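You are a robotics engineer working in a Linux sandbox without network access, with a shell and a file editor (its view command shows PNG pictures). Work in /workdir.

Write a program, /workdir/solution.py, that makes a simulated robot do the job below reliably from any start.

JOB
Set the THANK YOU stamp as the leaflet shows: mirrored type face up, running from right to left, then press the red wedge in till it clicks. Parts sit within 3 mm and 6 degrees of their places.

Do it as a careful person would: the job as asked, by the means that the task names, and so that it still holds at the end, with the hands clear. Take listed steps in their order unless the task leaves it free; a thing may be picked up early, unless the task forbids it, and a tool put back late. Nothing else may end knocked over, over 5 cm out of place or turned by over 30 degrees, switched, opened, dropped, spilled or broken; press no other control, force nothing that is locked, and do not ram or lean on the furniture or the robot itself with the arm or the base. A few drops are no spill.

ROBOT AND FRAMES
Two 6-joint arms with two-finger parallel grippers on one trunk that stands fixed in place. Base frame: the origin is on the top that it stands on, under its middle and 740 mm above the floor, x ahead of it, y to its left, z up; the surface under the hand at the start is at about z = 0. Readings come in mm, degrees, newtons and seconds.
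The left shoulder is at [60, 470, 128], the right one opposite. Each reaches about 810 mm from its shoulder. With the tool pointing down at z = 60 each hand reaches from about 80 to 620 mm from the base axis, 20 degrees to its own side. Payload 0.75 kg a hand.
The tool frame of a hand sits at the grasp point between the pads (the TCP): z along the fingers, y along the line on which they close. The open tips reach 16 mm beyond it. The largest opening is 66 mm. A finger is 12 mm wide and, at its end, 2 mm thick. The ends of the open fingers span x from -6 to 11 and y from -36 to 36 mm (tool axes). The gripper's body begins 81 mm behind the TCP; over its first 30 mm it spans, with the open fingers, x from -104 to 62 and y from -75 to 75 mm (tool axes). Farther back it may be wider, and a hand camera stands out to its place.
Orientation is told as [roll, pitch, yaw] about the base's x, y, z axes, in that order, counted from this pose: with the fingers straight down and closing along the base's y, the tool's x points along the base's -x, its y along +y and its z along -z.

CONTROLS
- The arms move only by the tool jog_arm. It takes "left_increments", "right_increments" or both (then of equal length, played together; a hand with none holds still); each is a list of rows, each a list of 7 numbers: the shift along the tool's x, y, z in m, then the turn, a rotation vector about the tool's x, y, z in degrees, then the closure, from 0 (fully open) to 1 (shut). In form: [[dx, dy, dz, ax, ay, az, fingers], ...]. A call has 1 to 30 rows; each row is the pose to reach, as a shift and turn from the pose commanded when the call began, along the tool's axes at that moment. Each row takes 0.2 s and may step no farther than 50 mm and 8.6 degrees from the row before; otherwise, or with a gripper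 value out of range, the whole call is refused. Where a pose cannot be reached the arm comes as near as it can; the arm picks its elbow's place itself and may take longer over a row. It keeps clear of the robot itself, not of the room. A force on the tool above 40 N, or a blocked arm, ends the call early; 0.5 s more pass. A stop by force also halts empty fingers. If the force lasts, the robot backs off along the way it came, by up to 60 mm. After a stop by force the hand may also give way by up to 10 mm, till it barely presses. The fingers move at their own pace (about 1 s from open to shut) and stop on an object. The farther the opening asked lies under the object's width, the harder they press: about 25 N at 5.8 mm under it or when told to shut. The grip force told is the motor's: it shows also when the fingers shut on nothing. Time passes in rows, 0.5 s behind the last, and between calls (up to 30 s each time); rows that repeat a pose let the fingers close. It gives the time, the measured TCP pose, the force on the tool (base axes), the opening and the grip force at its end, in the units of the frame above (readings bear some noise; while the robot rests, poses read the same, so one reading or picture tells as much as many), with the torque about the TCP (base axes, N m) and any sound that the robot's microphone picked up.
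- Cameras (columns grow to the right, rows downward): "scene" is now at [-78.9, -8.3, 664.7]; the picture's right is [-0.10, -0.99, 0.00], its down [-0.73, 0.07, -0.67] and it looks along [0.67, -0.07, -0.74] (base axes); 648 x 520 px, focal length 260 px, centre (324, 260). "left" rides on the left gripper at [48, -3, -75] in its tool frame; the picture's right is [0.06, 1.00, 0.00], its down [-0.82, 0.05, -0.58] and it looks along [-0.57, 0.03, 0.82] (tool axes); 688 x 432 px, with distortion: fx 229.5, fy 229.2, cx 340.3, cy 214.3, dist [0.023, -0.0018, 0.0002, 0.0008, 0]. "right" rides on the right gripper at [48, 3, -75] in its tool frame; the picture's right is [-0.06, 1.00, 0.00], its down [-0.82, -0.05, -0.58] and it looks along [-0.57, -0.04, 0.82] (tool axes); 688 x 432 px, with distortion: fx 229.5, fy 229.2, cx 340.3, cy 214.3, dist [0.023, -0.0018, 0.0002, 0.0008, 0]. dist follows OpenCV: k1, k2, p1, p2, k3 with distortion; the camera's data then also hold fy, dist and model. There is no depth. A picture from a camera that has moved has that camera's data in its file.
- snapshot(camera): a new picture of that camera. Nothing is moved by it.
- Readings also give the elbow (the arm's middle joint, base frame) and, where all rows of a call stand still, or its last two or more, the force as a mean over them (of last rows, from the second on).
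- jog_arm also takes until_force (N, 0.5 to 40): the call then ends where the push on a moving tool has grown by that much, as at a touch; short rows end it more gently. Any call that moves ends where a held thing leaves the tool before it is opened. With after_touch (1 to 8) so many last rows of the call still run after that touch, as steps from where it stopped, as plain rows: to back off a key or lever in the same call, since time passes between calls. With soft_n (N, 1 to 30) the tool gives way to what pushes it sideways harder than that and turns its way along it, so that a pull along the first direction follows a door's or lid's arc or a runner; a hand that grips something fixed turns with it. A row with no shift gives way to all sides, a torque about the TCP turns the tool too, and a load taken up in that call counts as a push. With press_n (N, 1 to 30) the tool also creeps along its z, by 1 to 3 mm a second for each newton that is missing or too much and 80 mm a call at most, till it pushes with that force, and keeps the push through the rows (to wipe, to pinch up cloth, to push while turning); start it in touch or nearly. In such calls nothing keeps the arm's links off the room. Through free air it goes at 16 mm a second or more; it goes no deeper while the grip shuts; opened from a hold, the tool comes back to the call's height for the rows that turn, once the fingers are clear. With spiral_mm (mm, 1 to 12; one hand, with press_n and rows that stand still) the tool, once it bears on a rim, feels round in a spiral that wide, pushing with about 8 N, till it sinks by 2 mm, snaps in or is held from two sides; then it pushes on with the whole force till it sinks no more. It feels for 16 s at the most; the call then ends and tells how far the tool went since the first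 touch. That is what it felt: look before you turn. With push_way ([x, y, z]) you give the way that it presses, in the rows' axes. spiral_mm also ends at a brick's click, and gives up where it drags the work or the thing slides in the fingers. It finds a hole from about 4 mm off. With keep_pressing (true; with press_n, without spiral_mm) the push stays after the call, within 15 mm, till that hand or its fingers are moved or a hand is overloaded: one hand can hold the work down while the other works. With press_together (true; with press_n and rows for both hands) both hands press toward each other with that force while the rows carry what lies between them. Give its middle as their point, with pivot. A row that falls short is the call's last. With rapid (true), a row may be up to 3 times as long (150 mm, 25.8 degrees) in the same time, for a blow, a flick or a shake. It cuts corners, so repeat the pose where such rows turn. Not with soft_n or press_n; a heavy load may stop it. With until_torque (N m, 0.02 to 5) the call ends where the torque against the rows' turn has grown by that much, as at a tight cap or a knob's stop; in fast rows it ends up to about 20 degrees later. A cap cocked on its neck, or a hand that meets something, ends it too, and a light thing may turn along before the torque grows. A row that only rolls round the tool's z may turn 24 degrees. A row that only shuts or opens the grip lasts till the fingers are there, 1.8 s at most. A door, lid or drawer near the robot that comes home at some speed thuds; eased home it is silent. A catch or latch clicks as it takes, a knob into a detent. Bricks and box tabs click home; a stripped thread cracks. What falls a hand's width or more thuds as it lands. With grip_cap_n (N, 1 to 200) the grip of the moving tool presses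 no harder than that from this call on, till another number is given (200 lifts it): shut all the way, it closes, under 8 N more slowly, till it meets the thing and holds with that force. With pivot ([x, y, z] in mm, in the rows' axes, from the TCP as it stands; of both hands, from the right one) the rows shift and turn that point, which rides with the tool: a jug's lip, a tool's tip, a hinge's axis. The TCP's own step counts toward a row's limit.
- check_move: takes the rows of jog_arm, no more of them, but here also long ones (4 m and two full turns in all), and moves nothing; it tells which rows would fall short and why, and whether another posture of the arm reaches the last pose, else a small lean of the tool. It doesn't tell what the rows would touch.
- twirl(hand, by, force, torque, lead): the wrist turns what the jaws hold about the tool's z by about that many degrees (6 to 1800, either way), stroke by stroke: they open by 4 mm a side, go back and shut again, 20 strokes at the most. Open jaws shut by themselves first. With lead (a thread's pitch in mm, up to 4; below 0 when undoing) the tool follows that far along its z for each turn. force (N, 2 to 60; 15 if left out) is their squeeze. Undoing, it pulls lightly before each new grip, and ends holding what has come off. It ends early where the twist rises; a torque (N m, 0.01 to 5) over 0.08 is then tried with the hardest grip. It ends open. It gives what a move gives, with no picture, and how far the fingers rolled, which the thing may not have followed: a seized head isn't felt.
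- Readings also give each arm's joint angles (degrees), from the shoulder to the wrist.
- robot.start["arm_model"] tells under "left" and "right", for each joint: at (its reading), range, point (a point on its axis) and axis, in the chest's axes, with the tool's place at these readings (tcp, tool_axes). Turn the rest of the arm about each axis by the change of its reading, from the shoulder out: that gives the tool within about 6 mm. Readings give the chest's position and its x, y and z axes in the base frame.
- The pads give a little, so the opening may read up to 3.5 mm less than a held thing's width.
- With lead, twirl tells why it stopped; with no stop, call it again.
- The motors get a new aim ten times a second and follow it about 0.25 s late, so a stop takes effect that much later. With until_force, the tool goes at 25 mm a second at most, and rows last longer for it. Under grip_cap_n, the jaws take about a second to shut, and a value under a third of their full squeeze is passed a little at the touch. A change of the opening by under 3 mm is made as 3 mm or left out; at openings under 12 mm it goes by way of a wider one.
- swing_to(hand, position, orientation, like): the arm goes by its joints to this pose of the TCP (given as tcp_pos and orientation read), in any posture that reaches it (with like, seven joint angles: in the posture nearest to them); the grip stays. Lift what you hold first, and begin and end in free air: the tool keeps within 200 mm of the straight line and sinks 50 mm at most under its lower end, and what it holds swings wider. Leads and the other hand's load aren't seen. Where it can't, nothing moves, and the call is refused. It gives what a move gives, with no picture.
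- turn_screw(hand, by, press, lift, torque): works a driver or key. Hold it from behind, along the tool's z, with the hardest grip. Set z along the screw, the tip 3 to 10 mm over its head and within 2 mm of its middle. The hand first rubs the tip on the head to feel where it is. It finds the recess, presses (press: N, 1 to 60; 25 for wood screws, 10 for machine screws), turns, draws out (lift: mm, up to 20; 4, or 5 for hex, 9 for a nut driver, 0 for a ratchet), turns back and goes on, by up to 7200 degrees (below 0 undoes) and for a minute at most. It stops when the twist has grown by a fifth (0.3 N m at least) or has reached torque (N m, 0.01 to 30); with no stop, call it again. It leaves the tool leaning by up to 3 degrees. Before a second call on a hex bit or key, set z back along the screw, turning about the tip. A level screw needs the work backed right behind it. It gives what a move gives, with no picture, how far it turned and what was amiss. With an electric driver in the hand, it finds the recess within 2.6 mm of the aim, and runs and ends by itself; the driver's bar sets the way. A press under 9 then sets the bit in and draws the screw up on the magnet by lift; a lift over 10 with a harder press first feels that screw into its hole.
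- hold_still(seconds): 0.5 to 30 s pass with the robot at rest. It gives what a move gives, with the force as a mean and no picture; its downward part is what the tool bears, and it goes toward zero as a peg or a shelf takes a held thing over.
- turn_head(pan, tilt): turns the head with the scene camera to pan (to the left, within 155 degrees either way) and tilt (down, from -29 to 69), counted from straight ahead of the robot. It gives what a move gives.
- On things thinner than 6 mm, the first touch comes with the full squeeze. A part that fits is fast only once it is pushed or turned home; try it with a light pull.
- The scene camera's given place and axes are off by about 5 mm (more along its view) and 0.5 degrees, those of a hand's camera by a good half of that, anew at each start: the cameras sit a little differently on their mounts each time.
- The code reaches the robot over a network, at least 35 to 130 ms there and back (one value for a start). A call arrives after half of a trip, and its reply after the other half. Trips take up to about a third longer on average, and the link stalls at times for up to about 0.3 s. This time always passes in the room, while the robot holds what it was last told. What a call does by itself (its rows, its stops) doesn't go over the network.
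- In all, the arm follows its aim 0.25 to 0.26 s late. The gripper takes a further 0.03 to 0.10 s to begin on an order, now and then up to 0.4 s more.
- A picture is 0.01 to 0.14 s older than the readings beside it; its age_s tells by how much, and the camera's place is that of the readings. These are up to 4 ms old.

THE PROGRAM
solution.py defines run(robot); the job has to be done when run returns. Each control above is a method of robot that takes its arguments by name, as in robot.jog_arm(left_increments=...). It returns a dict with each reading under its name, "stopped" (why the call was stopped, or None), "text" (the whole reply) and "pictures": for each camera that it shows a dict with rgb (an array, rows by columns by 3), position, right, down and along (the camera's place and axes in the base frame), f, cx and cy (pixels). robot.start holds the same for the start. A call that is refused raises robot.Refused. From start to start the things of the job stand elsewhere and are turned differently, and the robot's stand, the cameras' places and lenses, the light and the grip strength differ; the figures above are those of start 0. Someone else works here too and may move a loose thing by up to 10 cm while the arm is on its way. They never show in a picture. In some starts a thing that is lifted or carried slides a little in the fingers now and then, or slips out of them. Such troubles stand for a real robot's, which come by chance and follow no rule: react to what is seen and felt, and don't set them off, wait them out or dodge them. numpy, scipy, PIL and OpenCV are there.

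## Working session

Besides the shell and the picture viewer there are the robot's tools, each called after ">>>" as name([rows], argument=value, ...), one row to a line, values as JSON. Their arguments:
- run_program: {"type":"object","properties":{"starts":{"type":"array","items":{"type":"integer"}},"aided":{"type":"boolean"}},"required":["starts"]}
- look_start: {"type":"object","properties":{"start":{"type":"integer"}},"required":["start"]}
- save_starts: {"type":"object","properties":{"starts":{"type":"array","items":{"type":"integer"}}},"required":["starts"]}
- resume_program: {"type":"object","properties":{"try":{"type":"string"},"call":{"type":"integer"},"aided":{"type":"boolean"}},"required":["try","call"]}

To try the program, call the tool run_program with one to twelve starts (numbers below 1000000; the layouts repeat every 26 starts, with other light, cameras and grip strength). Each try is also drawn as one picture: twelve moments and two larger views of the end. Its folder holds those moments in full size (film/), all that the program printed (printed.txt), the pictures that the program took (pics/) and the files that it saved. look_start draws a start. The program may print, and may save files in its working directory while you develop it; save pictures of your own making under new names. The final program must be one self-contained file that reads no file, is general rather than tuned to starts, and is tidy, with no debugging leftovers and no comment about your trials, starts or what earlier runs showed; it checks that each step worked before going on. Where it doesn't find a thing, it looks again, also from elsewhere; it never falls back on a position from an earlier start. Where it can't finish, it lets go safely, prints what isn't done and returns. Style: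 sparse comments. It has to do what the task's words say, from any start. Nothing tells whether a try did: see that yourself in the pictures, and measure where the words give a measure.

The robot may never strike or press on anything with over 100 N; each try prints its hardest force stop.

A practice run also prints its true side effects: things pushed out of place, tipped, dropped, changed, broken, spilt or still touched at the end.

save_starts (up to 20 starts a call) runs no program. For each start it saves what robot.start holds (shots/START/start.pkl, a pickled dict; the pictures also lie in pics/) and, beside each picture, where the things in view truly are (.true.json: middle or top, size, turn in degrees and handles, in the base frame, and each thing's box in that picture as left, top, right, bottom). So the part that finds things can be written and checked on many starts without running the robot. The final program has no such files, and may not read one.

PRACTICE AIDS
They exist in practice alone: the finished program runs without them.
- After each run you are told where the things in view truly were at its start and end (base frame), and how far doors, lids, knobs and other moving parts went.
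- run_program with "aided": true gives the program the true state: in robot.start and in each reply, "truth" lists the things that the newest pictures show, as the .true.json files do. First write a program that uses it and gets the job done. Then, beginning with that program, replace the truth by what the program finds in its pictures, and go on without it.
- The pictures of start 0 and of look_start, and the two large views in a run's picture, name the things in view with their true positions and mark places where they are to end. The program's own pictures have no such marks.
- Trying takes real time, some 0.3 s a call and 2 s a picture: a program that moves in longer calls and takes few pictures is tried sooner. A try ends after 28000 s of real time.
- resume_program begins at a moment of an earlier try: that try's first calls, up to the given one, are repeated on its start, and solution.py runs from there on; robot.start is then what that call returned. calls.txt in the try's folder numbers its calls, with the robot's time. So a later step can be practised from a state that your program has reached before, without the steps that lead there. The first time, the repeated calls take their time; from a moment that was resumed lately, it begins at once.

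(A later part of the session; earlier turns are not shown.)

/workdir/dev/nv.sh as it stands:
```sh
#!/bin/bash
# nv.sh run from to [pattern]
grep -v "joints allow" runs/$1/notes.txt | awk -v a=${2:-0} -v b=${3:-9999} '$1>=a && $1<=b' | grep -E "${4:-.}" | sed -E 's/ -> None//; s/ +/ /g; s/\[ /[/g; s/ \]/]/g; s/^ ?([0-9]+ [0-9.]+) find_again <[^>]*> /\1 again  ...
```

>>> run_program(starts=[141,142,143,144,145,146,147,148,149,150,151,152], aided=true)

```text
start 141: the program ran to its end; ended at 561 s after 352 calls; force stops 0; side effects: none; picture: runs/030_start141/film.png
truly, at the start (base frame, mm): letter t block middle [388.0, 214.0, 12.0], turned 81.0 degrees; letter h block middle [291.0, -271.0, 12.0], turned -173.0 degrees; letter a block middle [251.0, -190.0, 20.0], turned 113.0 degrees; letter n block middle [264.0, 229.0, 20.0], turned -31.0 degrees; letter k block middle [201.0, -188.0, 20.0], turned -16.0 degrees; heart block middle [213.0, 386.0, 11.0], turned 88.0 degrees; letter y block middle [308.0, 394.0, 12.0], turned 59.0 degrees; letter o block middle [258.0, 400.0, 12.0], turned -156.0 degrees; letter u block middle [163.0, -272.0, 12.0], turned 33.0 degrees; locking wedge middle [112.0, -125.0, 7.0], turned 36.0 degrees; letter l block middle [307.0, -156.0, 20.0], turned -87.0 degrees; stamp holder middle [252.0, 57.0, 19.0], turned -90.0 degrees; leaflet middle [522.0, 99.0, 133.0], turned -89.0 degrees; type board middle [267.0, 57.0, 8.0], turned -90.0 degrees; letter e block middle [227.0, 270.0, 20.0], turned -95.0 degrees
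truly, at the end (base frame, mm): letter t block middle [252.0, -27.0, 32.0], turned -90.0 degrees; letter h block middle [252.0, -9.0, 32.0], turned -90.0 degrees; letter a block middle [252.0, 10.0, 32.0], turned -90.0 degrees; letter n block middle [252.0, 28.0, 32.0], turned -90.0 degrees; letter k block middle [252.0, 46.0, 32.0], turned -90.0 degrees; heart block middle [252.0, 66.0, 32.0], turned -90.0 degrees; letter y block middle [251.0, 85.0, 32.0], turned -90.0 degrees; letter o block middle [251.0, 104.0, 32.0], turned 90.0 degrees; letter u block middle [252.0, 124.0, 32.0], turned -90.0 degrees; locking wedge middle [252.0, 142.0, 31.0], turned -90.0 degrees; letter e block middle [227.0, 270.0, 20.0], turned -95.0 degrees; letter l block middle [307.0, -156.0, 20.0], turned -87.0 degrees; stamp holder middle [252.0, 57.0, 19.0], turned -90.0 degrees; type board middle [267.0, 57.0, 8.0], turned -90.0 degrees; leaflet middle [522.0, 99.0, 133.0], turned -89.0 degrees
The type is set and the wedge has clicked in.
calls 352 sim 561 real 1161 cpu 36 mishaps []

start 142: the program ran to its end; ended at 487 s after 315 calls; force stops 0; side effects: none; picture: runs/030_start142/film.png
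truly, at the start (base frame, mm): letter t block middle [443.0, 114.0, 12.0], turned 118.0 degrees; letter h block middle [298.0, -358.0, 12.0], turned -167.0 degrees; letter a block middle [251.0, -252.0, 20.0], turned -75.0 degrees; letter n block middle [386.0, 302.0, 12.0], turned 148.0 degrees; letter k block middle [197.0, -316.0, 12.0], turned -179.0 degrees; heart block middle [442.0, 233.0, 12.0], turned 74.0 degrees; letter y block middle [323.0, 300.0, 12.0], turned -77.0 degrees; letter o block middle [295.0, 221.0, 20.0], turned -32.0 degrees; letter u block middle [381.0, -372.0, 12.0], turned -39.0 degrees; locking wedge middle [313.0, -310.0, 15.0], turned -20.0 degrees; stamp holder middle [302.0, -43.0, 19.0], turned -90.0 degrees; type board middle [317.0, -43.0, 8.0], turned -90.0 degrees; letter e block middle [277.0, 170.0, 20.0], turned -95.0 degrees; letter l block middle [357.0, -256.0, 20.0], turned -87.0 degrees; leaflet middle [530.0, -154.0, 133.0], turned -91.0 degrees
truly, at the end (base frame, mm): letter t block middle [302.0, -128.0, 32.0], turned -90.0 degrees; letter h block middle [302.0, -110.0, 32.0], turned -90.0 degrees; letter a block middle [302.0, -91.0, 32.0], turned -90.0 degrees; letter n block middle [302.0, -72.0, 32.0], turned 90.0 degrees; letter k block middle [302.0, -54.0, 32.0], turned -90.0 degrees; heart block middle [302.0, -34.0, 32.0], turned -90.0 degrees; letter y block middle [302.0, -15.0, 32.0], turned -90.0 degrees; letter o block middle [302.0, 3.0, 32.0], turned -90.0 degrees; letter u block middle [302.0, 23.0, 32.0], turned -90.0 degrees; locking wedge middle [302.0, 41.0, 31.0], turned -90.0 degrees; letter l block middle [357.0, -256.0, 20.0], turned -87.0 degrees; letter e block middle [277.0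, 170.0, 20.0], turned -95.0 degrees; leaflet middle [530.0, -154.0, 133.0], turned -91.0 degrees; stamp holder middle [302.0, -44.0, 19.0], turned -90.0 degrees; type board middle [317.0, -43.0, 8.0], turned -90.0 degrees
The type is set and the wedge has clicked in.
calls 315 sim 487 real 1019 cpu 26 mishaps ['143 take the grip missed']

start 143: the program ran to its end; ended at 413 s after 277 calls; force stops 0; side effects: none; picture: runs/030_start143/film.png
truly, at the start (base frame, mm): letter t block middle [441.0, 306.0, 12.0], turned 146.0 degrees; letter h block middle [185.0, -292.0, 12.0], turned -81.0 degrees; letter a block middle [314.0, -321.0, 12.0], turned -172.0 degrees; letter n block middle [270.0, 352.0, 12.0], turned 11.0 degrees; letter k block middle [382.0, -259.0, 20.0], turned 126.0 degrees; heart block middle [329.0, 177.0, 20.0], turned 25.0 degrees; letter y block middle [439.0, 199.0, 12.0], turned 5.0 degrees; letter o block middle [315.0, 357.0, 12.0], turned 58.0 degrees; letter u block middle [210.0, -201.0, 12.0], turned -11.0 degrees; locking wedge middle [303.0, -211.0, 15.0], turned -63.0 degrees; letter l block middle [357.0, -206.0, 20.0], turned -87.0 degrees; stamp holder middle [302.0, 7.0, 19.0], turned -90.0 degrees; type board middle [317.0, 7.0, 8.0], turned -90.0 degrees; letter e block middle [277.0, 220.0, 20.0], turned -95.0 degrees; leaflet middle [578.0, -89.0, 133.0], turned -92.0 degrees
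truly, at the end (base frame, mm): letter t block middle [302.0, -77.0, 32.0], turned -90.0 degrees; letter h block middle [302.0, -60.0, 32.0], turned -90.0 degrees; letter a block middle [302.0, -41.0, 32.0], turned -90.0 degrees; letter n block middle [302.0, -22.0, 32.0], turned 90.0 degrees; letter k block middle [302.0, -4.0, 32.0], turned -90.0 degrees; heart block middle [302.0, 16.0, 32.0], turned -90.0 degrees; letter y block middle [302.0, 35.0, 32.0], turned -90.0 degrees; letter o block middle [302.0, 54.0, 32.0], turned 90.0 degrees; letter u block middle [302.0, 74.0, 32.0], turned -90.0 degrees; locking wedge middle [302.0, 92.0, 31.0], turned -90.0 degrees; letter e block middle [277.0, 220.0, 20.0], turned -95.0 degrees; letter l block middle [357.0, -206.0, 20.0], turned -87.0 degrees; stamp holder middle [302.0, 7.0, 19.0], turned -90.0 degrees
The type is set and the wedge has clicked in.
calls 277 sim 413 real 905 cpu 25 mishaps []

start 144: the program ran to its end; ended at 1226 s after 580 calls; force stops 0; side effects: none; picture: runs/030_start144/film.png
truly, at the start (base frame, mm): letter t block middle [195.0, 180.0, 8.0], turned 17.0 degrees; letter h block middle [350.0, -322.0, 12.0], turned 92.0 degrees; letter a block middle [269.0, -321.0, 12.0], turned -60.0 degrees; letter n block middle [443.0, 292.0, 12.0], turned 141.0 degrees; letter k block middle [278.0, -247.0, 20.0], turned 31.0 degrees; heart block middle [447.0, 175.0, 12.0], turned 19.0 degrees; letter y block middle [267.0, 180.0, 20.0], turned -15.0 degrees; letter o block middle [444.0, 225.0, 12.0], turned 108.0 degrees; letter u block middle [403.0, -308.0, 12.0], turned 65.0 degrees; locking wedge middle [278.0, -172.0, 15.0], turned 22.0 degrees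; stamp holder middle [302.0, 7.0, 19.0], turned -90.0 degrees; type board middle [317.0, 7.0, 8.0], turned -90.0 degrees; letter e block middle [277.0, 220.0, 20.0], turned -95.0 degrees; letter l block middle [357.0, -206.0, 20.0], turned -87.0 degrees; leaflet middle [580.0, -56.0, 133.0], turned -91.0 degrees
truly, at the end (base frame, mm): letter t block middle [302.0, -78.0, 32.0], turned -90.0 degrees; letter h block middle [302.0, -60.0, 32.0], turned 90.0 degrees; letter a block middle [303.0, -41.0, 32.0], turned -90.0 degrees; letter n block middle [303.0, -22.0, 32.0], turned 90.0 degrees; letter k block middle [302.0, -4.0, 32.0], turned -90.0 degrees; heart block middle [303.0, 16.0, 32.0], turned -90.0 degrees; letter y block middle [303.0, 35.0, 32.0], turned -90.0 degrees; letter o block middle [303.0, 53.0, 32.0], turned 90.0 degrees; letter u block middle [302.0, 78.0, 32.0], turned -90.0 degrees; locking wedge middle [248.0, -82.0, 19.0], turned 0.0 degrees; letter e block middle [277.0, 220.0, 20.0], turned -95.0 degrees; letter l block middle [357.0, -206.0, 20.0], turned -87.0 degrees; stamp holder middle [302.0, 6.0, 19.0], turned -90.0 degrees
Not done: no grip reaches a part that has to be moved; not seen in place: wedge; the wedge hasn't clicked
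calls 580 sim 1226 real 2341 cpu 227 mishaps []

start 145: the program ran to its end; ended at 427 s after 275 calls; force stops 0; side effects: none; picture: runs/030_start145/film.png
truly, at the start (base frame, mm): letter t block middle [379.0, 204.0, 12.0], turned -17.0 degrees; letter h block middle [231.0, -196.0, 20.0], turned 54.0 degrees; letter a block middle [275.0, -372.0, 12.0], turned 131.0 degrees; letter n block middle [378.0, 253.0, 16.0], turned -80.0 degrees; letter k block middle [255.0, -301.0, 20.0], turned 14.0 degrees; heart block middle [389.0, 155.0, 12.0], turned 82.0 degrees; letter y block middle [240.0, 306.0, 12.0], turned -144.0 degrees; letter o block middle [367.0, 302.0, 12.0], turned -141.0 degrees; letter u block middle [263.0, -258.0, 20.0], turned 140.0 degrees; locking wedge middle [202.0, -287.0, 15.0], turned 150.0 degrees; stamp holder middle [252.0, -43.0, 19.0], turned -90.0 degrees; letter e block middle [227.0, 170.0, 20.0], turned -95.0 degrees; type board middle [267.0, -43.0, 8.0], turned -90.0 degrees; leaflet middle [504.0, -147.0, 133.0], turned -97.0 degrees; letter l block middle [307.0, -256.0, 20.0], turned -87.0 degrees
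truly, at the end (base frame, mm): letter t block middle [252.0, -128.0, 32.0], turned -90.0 degrees; letter h block middle [253.0, -110.0, 32.0], turned 90.0 degrees; letter a block middle [252.0, -91.0, 32.0], turned -90.0 degrees; letter n block middle [253.0, -72.0, 32.0], turned -90.0 degrees; letter k block middle [253.0, -54.0, 32.0], turned -90.0 degrees; heart block middle [253.0, -35.0, 32.0], turned -90.0 degrees; letter y block middle [253.0, -15.0, 32.0], turned -90.0 degrees; letter o block middle [253.0, 3.0, 32.0], turned -90.0 degrees; letter u block middle [252.0, 23.0, 32.0], turned -90.0 degrees; locking wedge middle [253.0, 41.0, 31.0], turned -90.0 degrees; letter l block middle [307.0, -256.0, 20.0], turned -87.0 degrees; letter e block middle [227.0, 170.0, 20.0], turned -95.0 degrees; leaflet middle [504.0, -147.0, 133.0], turned -97.0 degrees; stamp holder middle [253.0, -44.0, 19.0], turned -90.0 degrees; type board middle [267.0, -43.0, 8.0], turned -90.0 degrees
The type is set and the wedge has clicked in.
calls 275 sim 427 real 969 cpu 24 mishaps []

start 146: the program ran to its end; ended at 556 s after 331 calls; force stops 0; side effects: none; picture: runs/030_start146/film.png
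truly, at the start (base frame, mm): letter t block middle [304.0, 298.0, 20.0], turned 176.0 degrees; letter h block middle [218.0, -147.0, 20.0], turned -130.0 degrees; letter a block middle [244.0, -222.0, 20.0], turned -107.0 degrees; letter n block middle [296.0, 207.0, 20.0], turned 157.0 degrees; letter k block middle [267.0, -155.0, 20.0], turned -53.0 degrees; heart block middle [212.0, 394.0, 12.0], turned 119.0 degrees; letter y block middle [256.0, 398.0, 12.0], turned -82.0 degrees; letter o block middle [388.0, 291.0, 12.0], turned -56.0 degrees; letter u block middle [329.0, -282.0, 9.0], turned -139.0 degrees; locking wedge middle [181.0, -270.0, 7.0], turned 76.0 degrees; letter l block middle [307.0, -156.0, 20.0], turned -87.0 degrees; stamp holder middle [252.0, 57.0, 19.0], turned -90.0 degrees; type board middle [267.0, 57.0, 8.0], turned -90.0 degrees; letter e block middle [227.0, 270.0, 20.0], turned -95.0 degrees; leaflet middle [513.0, 29.0, 133.0], turned -86.0 degrees
truly, at the end (base frame, mm): letter t block middle [252.0, -28.0, 32.0], turned -90.0 degrees; letter h block middle [252.0, -10.0, 32.0], turned -90.0 degrees; letter a block middle [252.0, 9.0, 32.0], turned -90.0 degrees; letter n block middle [252.0, 28.0, 32.0], turned 90.0 degrees; letter k block middle [252.0, 46.0, 32.0], turned -90.0 degrees; heart block middle [252.0, 66.0, 32.0], turned -90.0 degrees; letter y block middle [252.0, 85.0, 32.0], turned -90.0 degrees; letter o block middle [252.0, 103.0, 32.0], turned -90.0 degrees; letter u block middle [251.0, 123.0, 32.0], turned -90.0 degrees; locking wedge middle [252.0, 141.0, 31.0], turned 89.0 degrees; letter e block middle [227.0, 270.0, 20.0], turned -95.0 degrees; letter l block middle [307.0, -156.0,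 20.0], turned -87.0 degrees; stamp holder middle [252.0, 56.0, 19.0], turned -90.0 degrees; type board middle [267.0, 57.0, 8.0], turned -90.0 degrees
The type is set and the wedge has clicked in.
calls 331 sim 556 real 1151 cpu 48 mishaps []

start 147: the program ran to its end; ended at 551 s after 325 calls; force stops 0; side effects: none; picture: runs/030_start147/film.png
truly, at the start (base frame, mm): letter t block middle [346.0, 184.0, 12.0], turned 30.0 degrees; letter h block middle [147.0, -373.0, 12.0], turned -179.0 degrees; letter a block middle [108.0, -281.0, 16.0], turned -134.0 degrees; letter n block middle [311.0, 271.0, 16.0], turned -15.0 degrees; letter k block middle [247.0, -373.0, 12.0], turned -152.0 degrees; heart block middle [195.0, 134.0, 20.0], turned -101.0 degrees; letter y block middle [232.0, 305.0, 12.0], turned -147.0 degrees; letter o block middle [219.0, 219.0, 20.0], turned -164.0 degrees; letter u block middle [232.0, -220.0, 20.0], turned -42.0 degrees; locking wedge middle [109.0, -214.0, 7.0], turned -90.0 degrees; stamp holder middle [202.0, -43.0, 19.0], turned -90.0 degrees; type board middle [217.0, -43.0, 8.0], turned -90.0 degrees; leaflet middle [455.0, -92.0, 133.0], turned -84.0 degrees; letter l block middle [257.0, -256.0, 20.0], turned -87.0 degrees; letter e block middle [177.0, 170.0, 20.0], turned -95.0 degrees
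truly, at the end (base frame, mm): letter t block middle [202.0, -128.0, 32.0], turned -90.0 degrees; letter h block middle [202.0, -110.0, 32.0], turned -90.0 degrees; letter a block middle [202.0, -91.0, 32.0], turned -90.0 degrees; letter n block middle [202.0, -72.0, 32.0], turned -90.0 degrees; letter k block middle [202.0, -54.0, 32.0], turned -90.0 degrees; heart block middle [202.0, -34.0, 32.0], turned -90.0 degrees; letter y block middle [202.0, -15.0, 32.0], turned -90.0 degrees; letter o block middle [202.0, 4.0, 32.0], turned -90.0 degrees; letter u block middle [202.0, 23.0, 32.0], turned -90.0 degrees; locking wedge middle [202.0, 41.0, 31.0], turned -90.0 degrees; letter l block middle [257.0, -256.0, 20.0], turned -87.0 degrees; letter e block middle [177.0, 170.0, 20.0], turned -95.0 degrees; leaflet middle [455.0, -92.0, 133.0], turned -84.0 degrees; stamp holder middle [202.0, -43.0, 19.0], turned -90.0 degrees; type board middle [217.0, -43.0, 8.0], turned -90.0 degrees
The type is set and the wedge has clicked in.
calls 325 sim 551 real 1184 cpu 53 mishaps []

start 148: the program ran to its end; ended at 496 s after 328 calls; force stops 0; side effects: none; picture: runs/030_start148/film.png
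truly, at the start (base frame, mm): letter t block middle [148.0, 292.0, 12.0], turned 173.0 degrees; letter h block middle [57.0, -232.0, 12.0], turned 75.0 degrees; letter a block middle [220.0, -379.0, 9.0], turned 34.0 degrees; letter n block middle [176.0, 211.0, 20.0], turned -163.0 degrees; letter k block middle [127.0, -208.0, 20.0], turned -94.0 degrees; heart block middle [293.0, 304.0, 12.0], turned 105.0 degrees; letter y block middle [173.0, 123.0, 20.0], turned 151.0 degrees; letter o block middle [292.0, 217.0, 12.0], turned 93.0 degrees; letter u block middle [200.0, -306.0, 20.0], turned -140.0 degrees; locking wedge middle [116.0, -272.0, 15.0], turned 88.0 degrees; letter l block middle [207.0, -256.0, 20.0], turned -87.0 degrees; leaflet middle [403.0, -42.0, 133.0], turned -92.0 degrees; stamp holder middle [152.0, -43.0, 19.0], turned -90.0 degrees; type board middle [167.0, -43.0, 8.0], turned -90.0 degrees; letter e block middle [127.0, 170.0, 20.0], turned -95.0 degrees
truly, at the end (base frame, mm): letter t block middle [152.0, -128.0, 32.0], turned -90.0 degrees; letter h block middle [152.0, -110.0, 32.0], turned 90.0 degrees; letter a block middle [152.0, -91.0, 32.0], turned -90.0 degrees; letter n block middle [152.0, -72.0, 32.0], turned -90.0 degrees; letter k block middle [152.0, -54.0, 32.0], turned -90.0 degrees; heart block middle [152.0, -34.0, 32.0], turned -90.0 degrees; letter y block middle [152.0, -15.0, 32.0], turned -90.0 degrees; letter o block middle [152.0, 4.0, 32.0], turned 90.0 degrees; letter u block middle [152.0, 24.0, 32.0], turned -90.0 degrees; locking wedge middle [152.0, 41.0, 31.0], turned -90.0 degrees; letter l block middle [207.0, -256.0, 20.0], turned -87.0 degrees; letter e block middle [127.0, 170.0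, 20.0], turned -95.0 degrees; leaflet middle [403.0, -42.0, 133.0], turned -92.0 degrees; stamp holder middle [152.0, -43.0, 19.0], turned -90.0 degrees; type board middle [167.0, -43.0, 8.0], turned -90.0 degrees
The type is set and the wedge has clicked in.
calls 328 sim 496 real 1070 cpu 35 mishaps []

start 149: the program ran to its end; ended at 498 s after 309 calls; force stops 0; side effects: none; picture: runs/030_start149/film.png
truly, at the start (base frame, mm): letter t block middle [211.0, 210.0, 20.0], turned 1.0 degrees; letter h block middle [190.0, -204.0, 20.0], turned 76.0 degrees; letter a block middle [227.0, -258.0, 20.0], turned -67.0 degrees; letter n block middle [196.0, 271.0, 20.0], turned -135.0 degrees; letter k block middle [214.0, -308.0, 16.0], turned -38.0 degrees; heart block middle [280.0, 356.0, 12.0], turned -132.0 degrees; letter y block middle [185.0, 336.0, 12.0], turned 147.0 degrees; letter o block middle [231.0, 354.0, 12.0], turned -169.0 degrees; letter u block middle [108.0, -273.0, 12.0], turned 82.0 degrees; locking wedge middle [226.0, -163.0, 15.0], turned -118.0 degrees; leaflet middle [464.0, 27.0, 133.0], turned -87.0 degrees; letter l block middle [257.0, -206.0, 20.0], turned -87.0 degrees; stamp holder middle [202.0, 7.0, 19.0], turned -90.0 degrees; type board middle [217.0, 7.0, 8.0], turned -90.0 degrees; letter e block middle [177.0, 220.0, 20.0], turned -95.0 degrees
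truly, at the end (base frame, mm): letter t block middle [203.0, -77.0, 32.0], turned -90.0 degrees; letter h block middle [202.0, -59.0, 32.0], turned 90.0 degrees; letter a block middle [202.0, -40.0, 32.0], turned -90.0 degrees; letter n block middle [203.0, -22.0, 32.0], turned -90.0 degrees; letter k block middle [202.0, -3.0, 32.0], turned -90.0 degrees; heart block middle [203.0, 16.0, 32.0], turned -90.0 degrees; letter y block middle [203.0, 36.0, 32.0], turned -90.0 degrees; letter o block middle [203.0, 54.0, 32.0], turned 90.0 degrees; letter u block middle [203.0, 74.0, 32.0], turned -90.0 degrees; locking wedge middle [203.0, 92.0, 31.0], turned -90.0 degrees; letter e block middle [177.0, 220.0, 20.0], turned -95.0 degrees; letter l block middle [257.0, -206.0, 20.0], turned -87.0 degrees; stamp holder middle [203.0, 7.0, 19.0], turned -90.0 degrees; type board middle [217.0, 7.0, 8.0], turned -90.0 degrees
The type is set and the wedge has clicked in.
calls 309 sim 498 real 1112 cpu 31 mishaps []

start 150: the program ran to its end; ended at 490 s after 318 calls; force stops 0; side effects: none; picture: runs/030_start150/film.png
truly, at the start (base frame, mm): letter t block middle [370.0, 218.0, 20.0], turned -52.0 degrees; letter h block middle [185.0, -205.0, 20.0], turned 157.0 degrees; letter a block middle [206.0, -269.0, 12.0], turned 151.0 degrees; letter n block middle [362.0, 404.0, 12.0], turned -58.0 degrees; letter k block middle [169.0, -185.0, 20.0], turned 118.0 degrees; heart block middle [239.0, 406.0, 12.0], turned -19.0 degrees; letter y block middle [359.0, 361.0, 12.0], turned 110.0 degrees; letter o block middle [298.0, 371.0, 16.0], turned -151.0 degrees; letter u block middle [366.0, -240.0, 12.0], turned 141.0 degrees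; locking wedge middle [216.0, -209.0, 15.0], turned 144.0 degrees; stamp holder middle [252.0, 60.0, 19.0], turned -102.0 degrees; type board middle [267.0, 57.0, 8.0], turned -102.0 degrees; letter l block middle [262.0, -160.0, 20.0], turned -99.0 degrees; letter e block middle [272.0, 274.0, 20.0], turned -107.0 degrees; leaflet middle [530.0, 48.0, 133.0], turned -89.0 degrees
truly, at the end (base frame, mm): letter t block middle [235.0, -24.0, 32.0], turned -102.0 degrees; letter h block middle [238.0, -6.0, 32.0], turned -102.0 degrees; letter a block middle [243.0, 12.0, 32.0], turned -102.0 degrees; letter n block middle [247.0, 31.0, 32.0], turned -102.0 degrees; letter k block middle [251.0, 48.0, 32.0], turned -102.0 degrees; heart block middle [255.0, 68.0, 32.0], turned -102.0 degrees; letter y block middle [259.0, 87.0, 32.0], turned -102.0 degrees; letter o block middle [263.0, 105.0, 32.0], turned 78.0 degrees; letter u block middle [267.0, 125.0, 32.0], turned -102.0 degrees; locking wedge middle [270.0, 142.0, 31.0], turned -102.0 degrees; letter e block middle [272.0, 273.0, 20.0], turned -107.0 degrees; letter l block middle [262.0, -160.0, 20.0], turned -99.0 degrees; stamp holder middle [253.0, 59.0, 19.0], turned -102.0 degrees; type board middle [267.0, 56.0, 8.0], turned -102.0 degrees
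The type is set and the wedge has clicked in.
calls 318 sim 490 real 1056 cpu 28 mishaps ["134 set_in_row the part doesn't go in"]

start 151: the program ran to its end; ended at 449 s after 296 calls; force stops 0; side effects: none; picture: runs/030_start151/film.png
truly, at the start (base frame, mm): letter t block middle [226.0, 220.0, 20.0], turned -125.0 degrees; letter h block middle [214.0, -164.0, 20.0], turned 15.0 degrees; letter a block middle [232.0, -120.0, 20.0], turned -77.0 degrees; letter n block middle [309.0, 406.0, 12.0], turned 144.0 degrees; letter k block middle [279.0, -251.0, 12.0], turned 31.0 degrees; heart block middle [339.0, 220.0, 12.0], turned -132.0 degrees; letter y block middle [255.0, 396.0, 12.0], turned -128.0 degrees; letter o block middle [342.0, 350.0, 12.0], turned -48.0 degrees; letter u block middle [139.0, -248.0, 12.0], turned 112.0 degrees; locking wedge middle [253.0, -201.0, 15.0], turned 90.0 degrees; letter l block middle [300.0, -143.0, 20.0], turned -75.0 degrees; leaflet middle [472.0, 57.0, 133.0], turned -90.0 degrees; stamp holder middle [202.0, 54.0, 19.0], turned -78.0 degrees; type board middle [217.0, 57.0, 8.0], turned -78.0 degrees; letter e block middle [134.0, 257.0, 20.0], turned -83.0 degrees
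truly, at the end (base frame, mm): letter t block middle [220.0, -28.0, 32.0], turned -78.0 degrees; letter h block middle [216.0, -11.0, 32.0], turned 102.0 degrees; letter a block middle [212.0, 8.0, 32.0], turned -78.0 degrees; letter n block middle [209.0, 26.0, 32.0], turned 102.0 degrees; letter k block middle [205.0, 44.0, 32.0], turned -78.0 degrees; heart block middle [201.0, 63.0, 32.0], turned -78.0 degrees; letter y block middle [197.0, 82.0, 32.0], turned -78.0 degrees; letter o block middle [193.0, 100.0, 32.0], turned -78.0 degrees; letter u block middle [189.0, 120.0, 32.0], turned -78.0 degrees; locking wedge middle [185.0, 137.0, 31.0], turned -78.0 degrees; letter e block middle [134.0, 257.0, 20.0], turned -83.0 degrees; letter l block middle [300.0, -143.0, 20.0], turned -75.0 degrees; stamp holder middle [203.0, 54.0, 19.0], turned -78.0 degrees; type board middle [217.0, 57.0, 8.0], turned -78.0 degrees; leaflet middle [472.0, 57.0, 133.0], turned -90.0 degrees
The type is set and the wedge has clicked in.
calls 296 sim 449 real 971 cpu 25 mishaps []

start 152: the program ran to its end; ended at 472 s after 296 calls; force stops 0; side effects: none; picture: runs/030_start152/film.png
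truly, at the start (base frame, mm): letter t block middle [227.0, 111.0, 20.0], turned -98.0 degrees; letter h block middle [141.0, -215.0, 20.0], turned 59.0 degrees; letter a block middle [150.0, -358.0, 12.0], turned 39.0 degrees; letter n block middle [61.0, 145.0, 12.0], turned -2.0 degrees; letter k block middle [61.0, -281.0, 12.0], turned -4.0 degrees; heart block middle [229.0, 290.0, 12.0], turned -14.0 degrees; letter y block middle [116.0, 99.0, 20.0], turned -90.0 degrees; letter o block middle [207.0, 207.0, 20.0], turned -134.0 degrees; letter u block middle [207.0, -208.0, 20.0], turned -85.0 degrees; locking wedge middle [158.0, -295.0, 15.0], turned -176.0 degrees; letter l block middle [207.0, -256.0, 20.0], turned -87.0 degrees; leaflet middle [399.0, 16.0, 133.0], turned -85.0 degrees
truly, at the end (base frame, mm): letter t block middle [151.0, -128.0, 32.0], turned -90.0 degrees; letter h block middle [151.0, -110.0, 32.0], turned 90.0 degrees; letter a block middle [151.0, -91.0, 32.0], turned -90.0 degrees; letter n block middle [152.0, -72.0, 32.0], turned -90.0 degrees; letter k block middle [152.0, -54.0, 32.0], turned -90.0 degrees; heart block middle [151.0, -34.0, 32.0], turned -90.0 degrees; letter y block middle [152.0, -15.0, 32.0], turned -90.0 degrees; letter o block middle [151.0, 4.0, 32.0], turned -90.0 degrees; letter u block middle [152.0, 23.0, 32.0], turned -90.0 degrees; locking wedge middle [152.0, 41.0, 31.0], turned -89.0 degrees; letter l block middle [207.0, -256.0, 20.0], turned -86.0 degrees; letter e block middle [127.0, 170.0, 20.0], turned -95.0 degrees; stamp holder middle [152.0, -43.0, 19.0], turned -90.0 degrees; type board middle [167.0, -43.0, 8.0], turned -90.0 degrees; leaflet middle [399.0, 16.0, 133.0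], turned -85.0 degrees
The type is set and the wedge has clicked in.
calls 296 sim 472 real 1008 cpu 31 mishaps []
```

```bash
cd /workdir; grep -n 'set_in_row' runs/030_start144/notes.txt | cut -c1-120 | tail -4; W=200 dev/nv.sh 030_start144 250 330 '.' | head -90
```

```text
411:394 888.5 > set_in_row left [ 0.   9.5 32.5] az-90 lean0
432:413 914.4 > set_in_row left [ 0.  28.8 32.5] az-90 lean0
487:469 1005.6 > set_in_row left [ 0.  47.6 32.5] az90 lean0
508:488 1032.7 > set_in_row right [ 0.  67.9 32.5] az-90 lean0
251 671.4 travel [207.2 268.2 116.2] az-150 lean0 66.0 miss [-0.5 1.9 0.2]  F[1.8, -1.1, 3.2] 
252 671.4 look False [-0. 0. 0. 0. 0. 0.]
252 671.4 look_at [200.7 261.5 12.5] None -> view[167. 243. 193.] UNPLACED 
253 677.2 travel [203.3 316.7 80.4] az90 lean25 66.0 miss [0.3 -1.4 -0.4]  F[2.3, -0.2, 2.4] 
254 677.2 look_at [200.7 261.5 12.5] -> view[201. 391. 130.] 
255 682.6 travel [263.6 294.1 80.5] az30 lean8 66.0 miss [-1.1 0.9 -4.]  F[4.9, -0.9, 1.7] 
256 682.6 look_at [204.4 262.8 11.8] -> view[312. 326. 146.] 
256 682.6 examine [200.7 261.5 12.5] -> <O [204.3 262.9 11.8] yaw100 tilt90 flat m0.77 q0.53 n3 | err [0.3 -0.1 -0.2] yaw99 tilt90> (2.8s)
257 688.2 travel [-115. 164.3 116.2] az30 lean0 66.0 miss [0.1 -1. 1.9]  F[0.6, -1.2, 2.8] 
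258 688.2 look_at [-108.5 171. 12.5] None -> view[-75. 190. 195.] 
259 693.1 travel [-133.8 220.1 80.4] az120 lean25 66.0 miss [-0.4 -0.5 2.6]  F[0.9, -1.0, 3.3] 
260 693.1 look_at [-108.5 171. 12.5] -> view[-174. 283. 133.] 
260 693.1 examine [-108.5 171. 12.5] -> <T [-107. 172.8 7.3] yaw161 tilt90 flat m0.70 q0.53 n2 | err [-0. -0.2 -0.2] yaw17 tilt90> (1.5s)
260 693.1 plan [-107. 172.8 7.3] az161 lean90 False -> <left ('T', 'left', 0, 60) cost13.5 open36 aside [-54. -90. 20.5] az-30 lean0> 
260 693.1 > take <T [-107. 172.8 7.3] yaw161 tilt90 flat m0.70 q0.53 n2 | err [-0. -0.2 -0.2] yaw17 tilt90> <left ('T', 'left', 0, 60) cost13.5 open36 aside [-54. -90. 20.5] az-30 lean0> 131
261 697.0 travel [-136.2 200.4 54.3] az137 lean45 36.0 miss [-0.5 -1. -0.9]  F[-0.7, -1.7, 3.0] 
262 697.0 again view[-202. 258. 75.] -> <T [-106.7 172.7 7.4] yaw148 tilt90 flat m0.83 q0.51 n3 | err [0.3 -0.3 -0.1] yaw17 tilt90> 
263 697.0 reaches -> True 
265 699.6 lower [-121.2 186.9 34.6] az136 lean45 1.2 miss [0.9 -0.5 1.]  F[-1.2, 4.2, 1.0] 
266 701.0 go [-112.6 178.5 22.5] az136 lean45 8 miss [0.9 0.2 0.5]  F[-0.1, 4.2, 2.1] 
267 702.0 grip 0 22.9 
267 702.0 took True 
267 702.0 > set_aside left [-54. -90. 20.5] az-30 lean0
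269 709.8 travel [-67.6 -82.1 48.3] az-30 lean45 miss [-0.9 2.2 -3.3]  F[0.1, -1.4, 2.4] 
270 709.8 see_load True [-0.4 0.1 -0.9 0.3 -0.5 -0.1] err [0.3 0.3 0.]
271 711.1 lower [-66.8 -82.5 34.8] az-30 lean46 3 miss [-1.5 0.2 -1.7]  F[-0.3, -1.5, 1.1] 
272 712.3 go [-66.8 -82.5 26.6] az-30 lean46 5 miss [-1. -0.6 1.3]  F[0.0, 0.1, 4.7] 
273 713.7 grip 30.9 31.0 
274 715.1 go [-67.9 -83.2 69.6] az-30 lean46 miss [0.5 1.9 0.7]  F[-0.2, -1.3, -5.4] 
275 715.1 again view[-85. -68. 158.] -> <T [-54.1 -91.3 20.5] yaw-30 tilt0 flat m0.91 q0.76 n1 | err [-0.1 -0.3 0.] yaw-30 tilt0> 
275 715.1 plan [-54.1 -91.3 20.5] az-30 lean0 False -> <right ('T', 'right', 0, 32) cost0.7 open36 FINAL [0. -84.5 32.5] az-90 lean0> 
275 715.1 > take <T [-54.1 -91.3 20.5] yaw-30 tilt0 flat m0.91 q0.76 n1 | err [-0.1 -0.3 0.] yaw-30 tilt0> <right ('T', 'right', 0, 32) cost0.7 open36 FINAL [0. -84.5 32.5] az-90 lean0> 131
278 728.4 travel [-59.7 -88. 83.5] az-30 lean0 36.0 miss [-0.3 1.9 0.3]  F[0.8, 1.6, 3.1] 
279 728.4 again view[-18. -112. 155.] -> <T [-54.1 -91.3 20.5] yaw-30 tilt0 flat m0.94 q0.70 n2 | err [-0.1 -0.3 0.] yaw-30 tilt0> 
280 728.4 reaches -> True 
285 735.7 lower [-59.7 -88.1 55.5] az-30 lean0 1.2 miss [-2. -0.2 0.8]  F[1.1, 1.1, 3.4] 
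286 737.1 go [-59.7 -88.1 38.5] az-30 lean0 8 miss [0.8 -0.8 0.1]  F[0.6, 1.7, 2.9] 
287 738.1 grip 0 22.9 
287 738.1 took True 
287 738.1 > set_in_row right [0. -84.5 32.5] az-90 lean0
288 742.1 travel [-0. -75.1 83.6] az-90 lean0 miss [1. 0.1 -0.3]  F[0.6, 1.2, 2.8] 
289 742.1 see_load True [-0.9 0.2 -1.4 -0.5 0.2 -0.1] err [-0.3 0.5 0.1]
290 743.4 lower [0.1 -76. 66.2] az-90 lean0 1.5 miss [0.4 -0.2 -0.4]  F[1.6, 1.2, 2.7] 
291 743.4 see_load True [0.2 0. -0.4 -0.2 0. -0.1] err [-0.7 0. -0.]
295 749.5 lower [0. -75.8 61.8] az-90 lean1 0.8 miss [0.1 1.4 0.6]  F[1.4, 2.3, 1.9] 
296 750.9 go [0. -75.8 48.8] az-90 lean1 6 miss [0.4 -0.1 -0.]  F[1.7, 3.0, 6.5] 
297 752.0 go [0. -81. 48.8] az-90 lean1 4 miss [-0.7 0.7 0.1]  F[5.6, 10.4, -0.6] 
298 753.4 grip 30.9 31.0 
299 754.8 go [-0.8 -80.4 91.] az-90 lean1 miss [0.5 -0.6 1.]  F[1.1, 1.0, -4.4] 
300 754.8 again view[-3. -130. 163.] -> <T [-0.2 -84.7 32.5] yaw-90 tilt0 flat m0.93 q0.77 n1 | err [-0.2 -0.7 0.] yaw-90 tilt0> 
300 754.8 > survey H
302 758.3 plan [48.3 -329.1 12.5] az92 lean0 False -> <right ('H', 'right', 1, 32) cost0.6 open36 FINAL [0. -66.7 32.5] az90 lean0> 
302 758.3 > take <H [48.3 -329.1 12.5] yaw92 tilt0 flat m0.95 q0.71 n1 | err [0.3 -1.1 0.] yaw92 tilt0> <right ('H', 'right', 1, 32) cost0.6 open36 FINAL [0. -66.7 32.5] az90 lean0> 131
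303 762.6 travel [48.1 -322.6 75.5] az-88 lean0 36.0 miss [-0.2 -0.8 0.1]  F[1.5, 0.4, 3.2] 
304 762.6 again view[48. -373. 147.] -> <H [48.2 -329.1 12.5] yaw91 tilt0 flat m0.95 q0.70 n2 | err [0.2 -1.1 0.] yaw92 tilt0> 
305 762.6 reaches -> True 
307 765.2 lower [48. -322.6 47.5] az-89 lean0 1.2 miss [0.2 -0.9 -0.9]  F[1.1, 1.1, 3.0] 
308 766.6 go [48. -322.6 30.5] az-89 lean0 8 miss [0.5 -0.6 -0.3]  F[1.7, -0.1, 3.6] 
309 767.6 grip 0 22.9 
309 767.6 took True 
309 767.6 > set_in_row right [0. -66.7 32.5] az90 lean0
310 771.7 travel [0. -56.8 83.2] az-90 lean0 miss [-1.7 2. -0.2]  F[-0.4, 1.3, 3.4] 
311 771.7 see_load True [0.4 0. -1.4 -0.5 -0.1 0.6] err [-0.5 -0.7 0.2]
315 777.7 lower [-0.2 -56.4 65.8] az-89 lean0 1.5 miss [2.9 -0.4 0.8]  F[1.7, 1.5, 3.1] 
316 777.7 see_load True [0.2 0.1 -0.4 -0.3 0.2 0.2] err [-0.2 -1. 1.2]
317 779.1 lower [-0.1 -56.3 61.5] az-89 lean1 0.8 miss [0. 0.8 1.]  F[4.9, 9.2, -0.7] 
318 780.5 go [-0.1 -56.3 48.5] az-89 lean1 6 miss [-0.4 0.7 0.5]  F[1.7, 3.4, 7.8] 
319 781.8 go [-0.1 -61.5 48.5] az-89 lean1 4 miss [-0.8 1.4 0.7]  F[5.7, 9.0, -1.3] 
320 783.7 grip 30.9 31.0 
321 785.0 go [-0.9 -60. 91.3] az-89 lean1 miss [-1. -1.2 -1.6]  F[0.6, 0.3, -5.2] 
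322 785.0 again view[-3. -110. 161.] -> <H [-0.4 -66.3 32.5] yaw90 tilt0 flat m0.93 q0.71 n1 | err [0.6 -0.3 0.] yaw90 tilt0> 
322 785.0 > survey A
324 788.7 plan [-33.1 -328.3 12.5] az-60 lean0 False -> <right ('A', 'right', 0, 32) cost1.0 open36 FINAL [0. -47.4 32.5] az-90 lean0> 
324 788.7 > take <A [-33.1 -328.3 12.5] yaw-60 tilt0 flat m0.96 q0.55 n1 | err [-0.1 -1.3 0.] yaw-60 tilt0> <right ('A', 'right', 0, 32) cost1.0 open36 FINAL [0. -47.4 32.5] az-90 lean0> 131
325 793.8 travel [-36.3 -322.6 75.5] az-60 lean0 36.0 miss [0. -1.2 0.6]  F[1.7, 0.3, 3.4] 
326 793.8 again view[-13. -367. 148.] -> <A [-33.1 -328.2 12.5] yaw-60 tilt0 flat m0.96 q0.58 n2 | err [-0.1 -1.2 0.] yaw-60 tilt0> 
327 793.8 reaches -> True 
329 796.4 lower [-36.4 -322.6 47.5] az-60 lean0 1.2 miss [0.6 0.7 0.8]  F[0.8, 0.9, 3.8] 
330 797.7 go [-36.4 -322.6 30.5] az-60 lean0 8 miss [0.8 -0.3 0.1]  F[1.9, 1.5, 3.3] 
```

```bash
cd /workdir; W=200 dev/nv.sh 030_start150 118 140 '.' | head -50; W=200 dev/nv.sh 030_start142 136 152 '.' | head -50
```

```text
118 192.1 reaches -> True 
120 195.1 lower [-26.8 -262.2 55.5] az130 lean0 1.2 miss [0.2 0.8 -0.6]  F[0.9, 0.1, 3.8] 
121 196.5 go [-26.8 -262.2 38.5] az130 lean0 8 miss [-0.1 0.4 0.]  F[0.4, 0.0, 2.7] 
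122 197.5 grip 0 22.9 
122 197.5 took True 
122 197.5 > set_in_row right [0. -10.3 32.5] az-90 lean0
123 203.8 travel [-0. -0.2 83.5] az-90 lean0 miss [1.7 0.6 4.6]  F[4.9, 10.3, 0.0] 
124 203.8 see_load True [-0.1 -0.1 -1.3 -0.1 -0.8 0.1] err [-0.9 -1. 0.8]
128 210.2 lower [-0.1 -0. 66.2] az-90 lean1 1.5 miss [0.8 -0.3 4.3]  F[-0.1, -0.9, 1.5] 
129 210.2 see_load True [0.3 -0. -0.8 0.2 -0.1 0.] err [-0.3 -1. 2.1]
133 216.4 lower [-0.1 0.3 61.4] az-90 lean1 0.8 miss [2.6 0.6 1.6]  F[0.3, 0.9, 3.3] 
134 218.0 go [-0.1 0.3 48.4] az-90 lean1 6 miss [2.9 0.6 11.3]  F[2.8, 3.2, 17.8] 
134 218.0 MISHAP set_in_row the part doesn't go in
134 218.0 > recover
136 219.4 see_load True [0.3 0. -0.6 0.4 0.3 0.] err [-0.7 -1. 2.]
136 219.4 > set_aside right [-54. -90. 20.5] az-90 lean0
137 222.6 travel [-54. -83.1 55.8] az-90 lean1 miss [0.6 -0.4 -1.3]  F[-0.3, 0.5, 2.6] 
138 222.6 see_load True [0.2 0. -0.4 0.2 -0.1 0.2] err [-0.8 -1.8 3.1]
139 224.0 lower [-53.9 -83. 42.4] az-90 lean1 3 miss [-0.6 -0.1 0.3]  F[1.3, 0.9, 2.1] 
140 225.4 go [-53.9 -83. 34.2] az-90 lean1 5 miss [-0.7 -0.5 3.7]  F[-0.5, -1.7, 11.2] 
136 207.3 plan [-104.6 -273.7 12.5] az-179 lean0 False -> <right ('K', 'right', 0, 32) cost0.9 open36 FINAL [0. -10.3 32.5] az-90 lean0> 
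136 207.3 > take <K [-104.6 -273.7 12.5] yaw-179 tilt0 flat m0.97 q0.58 n1 | err [0.4 -0.7 0.] yaw-179 tilt0> <right ('K', 'right', 0, 32) cost0.9 open36 FINAL [0. -10.3 32.5] az-90 lean0> 131
137 211.0 travel [-98.1 -273.5 75.5] az-179 lean0 36.0 miss [0.6 0.1 0.]  F[0.5, 0.0, 2.7] 
138 211.0 look True [-0.9 0.5 -0.1 -0. -0. -0.1]
138 211.0 again view[-147. -271. 151.] -> <K [-104.6 -273.6 12.5] yaw-179 tilt0 flat m0.97 q0.62 n2 | err [0.4 -0.6 0.] yaw-179 tilt0> 
139 211.0 reaches -> True 
141 213.7 lower [-98.1 -273.5 47.5] az-179 lean0 1.2 miss [0.8 0.2 0.5]  F[0.8, 0.8, 3.1] 
142 215.1 go [-98.1 -273.5 30.5] az-179 lean0 8 miss [-1.1 0.6 0.6]  F[0.7, 0.4, 3.8] 
143 216.3 grip 0 0.0 
143 216.3 MISHAP take the grip missed
143 216.3 > recover
144 217.9 > survey K
147 224.3 travel [-145.9 -211.6 118.1] az-150 lean0 66.0 miss [-0.8 0.5 1.5]  F[0.3, 0.4, 4.3] 
148 224.3 look_at [-156.3 -213.9 12.5] None -> view[-191. -233. 195.] 
148 224.3 examine [-156.3 -213.9 12.5] -> <K [-152. -213. 12.5] yaw-176 tilt0 flat m0.97 q0.62 n1 | err [-0. 0. 0.] yaw-176 tilt0> 
148 224.3 plan [-152. -213. 12.5] az-176 lean0 False -> <right ('K', 'right', 0, 0) cost2.0 open36 FINAL [0. -10.3 32.5] az-90 lean0> 
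148 224.3 > take <K [-152. -213. 12.5] yaw-176 tilt0 flat m0.97 q0.62 n1 | err [-0. 0. 0.] yaw-176 tilt0> <right ('K', 'right', 0, 0) cost2.0 open36 FINAL [0. -10.3 32.5] az-90 lean0> 131
150 231.1 travel [-154.5 -213.1 75.5] az4 lean0 36.0 miss [0.3 -0.1 -0.1]  F[0.0, 0.7, 3.2] 
151 231.1 look False [-0. 0. -0. 0. 0. 0.]
151 231.1 again view[-105. -213. 151.] UNPLACED -> <K [-151.9 -212.9 12.5] yaw-176 tilt0 flat m0.97 q0.62 n2 | err [0.1 0.1 -0.] yaw-176 tilt0> 
152 231.1 reaches -> True 
```

```bash
cd /workdir; W=170 dev/nv.sh 030_start144 0 256 'examine|survey|afresh' | head -90
```

```text
 4 4.0 > survey T
 13 22.6 examine [-30. -176.3 20.5] -> <wedge [-23.5 -179. 15.] yaw54 tilt90 flat m0.00 q0.59 n2 | err [0.5 0. 0.] yaw22 tilt90> (2.4s)
 13 22.6 examine [-27.5 -253.3 20.5] -> <K [-23.8 -254. 20.5] yaw31 tilt0 flat m0.93 q0.71 n1 | err [0.2 0. 0.] yaw31 tilt0> 
 15 27.3 examine [-38.1 -316.7 12.5] -> <A [-33.1 -328.2 12.5] yaw-59 tilt0 flat m0.96 q0.55 n1 | err [-0.1 -0.2 0.] yaw-60 tilt0> 
 15 27.3 examine [39.8 -324.2 12.5] -> <H [48.2 -329.1 12.5] yaw92 tilt0 flat m0.94 q0.69 n1 | err [0.2 -0.1 0.] yaw92 tilt0> 
 17 30.3 examine [90.1 -309.1 12.5] -> <U [100.9 -315.4 12.5] yaw66 tilt0 flat m0.94 q0.65 n1 | err [-0.1 -0.4 -0.] yaw65 tilt0> 
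 19 33.0 examine [47. -208.6 20.5] -> <L [55.2 -213.2 20.5] yaw-87 tilt0 flat m0.96 q0.71 n1 | err [0.2 -0.2 0.] yaw-87 tilt0> 
 26 49.8 examine [137.8 165.9 12.5] -> <heart [145.1 168.1 12.5] yaw19 tilt0 flat m0.98 q0.63 n1 | err [0.1 0.1 0.] yaw19 tilt0> (1.1s)
 30 60.6 examine [137.8 216.2 12.5] -> <O [142.5 218.4 11.8] yaw108 tilt90 flat m0.78 q0.46 n3 | err [0.5 0.4 -0.2] yaw108 tilt90> (2.6s)
 30 60.6 examine [135.3 284. 12.5] -> <N [141.4 285.4 12.5] yaw142 tilt0 flat m0.81 q0.42 n1 | err [0.4 0.4 0.] yaw141 tilt0> 
 32 65.5 examine [-25. 208.5 20.5] -> <E [-24.8 213.3 20.5] yaw-94 tilt0 flat m0.92 q0.66 n1 | err [0.2 0.3 0.] yaw-95 tilt0> 
 32 65.5 examine [-34.9 173.8 20.5] -> <Y [-35. 173.4 20.5] yaw-16 tilt0 flat m0.94 q0.59 n1 | err [-0. 0.4 -0.] yaw-15 tilt0> 
 38 79.2 examine [-108.5 170.9 12.5] -> <unread block [-104.5 170.7 7.3] yaw8 tilt90 flat m0.00 q0.47 n3> (3.1s)
 40 87.5 > survey T
 51 118.8 examine [-108.5 170.9 12.5] (9.4s)
 57 137.2 examine [47. -188.7 20.5] (1.4s)
 61 146.0 examine [-40.6 -301.6 12.5] (1.3s)
 70 174.9 examine [0. -84. 33.] (5.6s)
 77 199.0 examine [0. -63. 33.] (5.3s)
 79 202.5 examine [0. -42. 33.] (1.0s)
 86 224.4 examine [0. -21. 33.] (7.9s)
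 88 231.0 examine [0. 0. 33.] (0.8s)
 90 234.0 examine [0. 21. 33.] 
 95 248.9 examine [0. 42. 33.] (1.6s)
100 265.0 examine [0. 63. 33.] (1.5s)
102 268.6 examine [0. 84. 33.] 
114 300.3 examine [-108.5 171. 12.5] (6.3s)
120 317.1 examine [46.9 -188.8 20.5] (1.1s)
126 333.0 examine [-47.4 -295.5 20.5] (2.3s)
156 385.1 > start_afresh
156 385.1 > survey T
162 397.9 examine [-27.6 -179.1 20.5] -> <wedge [-23.5 -179. 15.] yaw47 tilt90 flat m0.00 q0.58 n2 | err [0.5 -0. 0.] yaw22 tilt90> (1.9s)
162 397.9 examine [-27.6 -256.1 20.5] -> <K [-23.7 -254. 20.5] yaw30 tilt0 flat m0.93 q0.72 n1 | err [0.3 0. 0.] yaw31 tilt0> 
164 402.6 examine [-38.1 -318.9 12.5] -> <A [-33.1 -328.3 12.5] yaw-60 tilt0 flat m0.96 q0.55 n1 | err [-0.1 -0.3 0.] yaw-60 tilt0> 
164 402.6 examine [39.8 -324. 12.5] -> <H [48.3 -329.1 12.5] yaw92 tilt0 flat m0.95 q0.71 n1 | err [0.3 -0.1 0.] yaw92 tilt0> 
166 405.7 examine [46.9 -211.4 20.5] -> <L [55.2 -212.9 20.5] yaw-87 tilt0 flat m0.95 q0.71 n1 | err [0.2 0.1 0.] yaw-87 tilt0> 
169 414.1 examine [137.9 166.2 12.5] -> <heart [145.1 168.2 12.5] yaw19 tilt0 flat m0.98 q0.61 n1 | err [0.1 0.2 0.] yaw19 tilt0> 
171 419.3 examine [142.9 218.9 12.5] (0.8s)
171 419.3 examine [135.3 281.8 12.5] -> <N [141.5 285.3 12.5] yaw141 tilt0 flat m0.82 q0.56 n1 | err [0.5 0.3 0.] yaw141 tilt0> 
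173 423.8 examine [-25.1 210.7 20.5] -> <E [-24.9 213.4 20.5] yaw-95 tilt0 flat m0.93 q0.68 n1 | err [0.1 0.4 0.] yaw-95 tilt0> 
173 423.8 examine [-35. 175.9 20.5] -> <Y [-34.9 173.3 20.5] yaw-16 tilt0 flat m0.92 q0.68 n1 | err [0.1 0.3 -0.] yaw-15 tilt0> 
182 453.8 examine [-108.5 171.2 12.5] (17.4s)
185 468.6 examine [90.1 -308.9 12.5] -> <U [100.9 -315.6 12.5] yaw64 tilt0 flat m0.95 q0.56 n1 | err [-0.1 -0.6 -0.] yaw65 tilt0> 
190 478.5 examine [46.9 -191.5 20.5] (1.1s)
194 487.3 examine [-43.1 -301.3 12.5] (1.3s)
196 492.5 examine [-47.4 -275.9 20.5] (0.8s)
204 520.0 examine [0. -84. 33.] (8.6s)
211 546.6 examine [0. -63. 33.] (7.6s)
218 570.4 examine [0. -42. 33.] (7.2s)
224 589.5 examine [0. -21. 33.] (11.6s)
229 607.4 examine [0. 0. 33.] (2.1s)
236 631.5 examine [0. 21. 33.] (12.1s)
240 646.4 examine [0. 42. 33.] (2.4s)
242 649.7 examine [0. 63. 33.] (0.8s)
247 660.9 examine [0. 84. 33.] (1.2s)
256 682.6 examine [200.7 261.5 12.5] -> <O [204.3 262.9 11.8] yaw100 tilt90 flat m0.77 q0.53 n3 | err [0.3 -0.1 -0.2] yaw99 tilt90> (2.8s)
```

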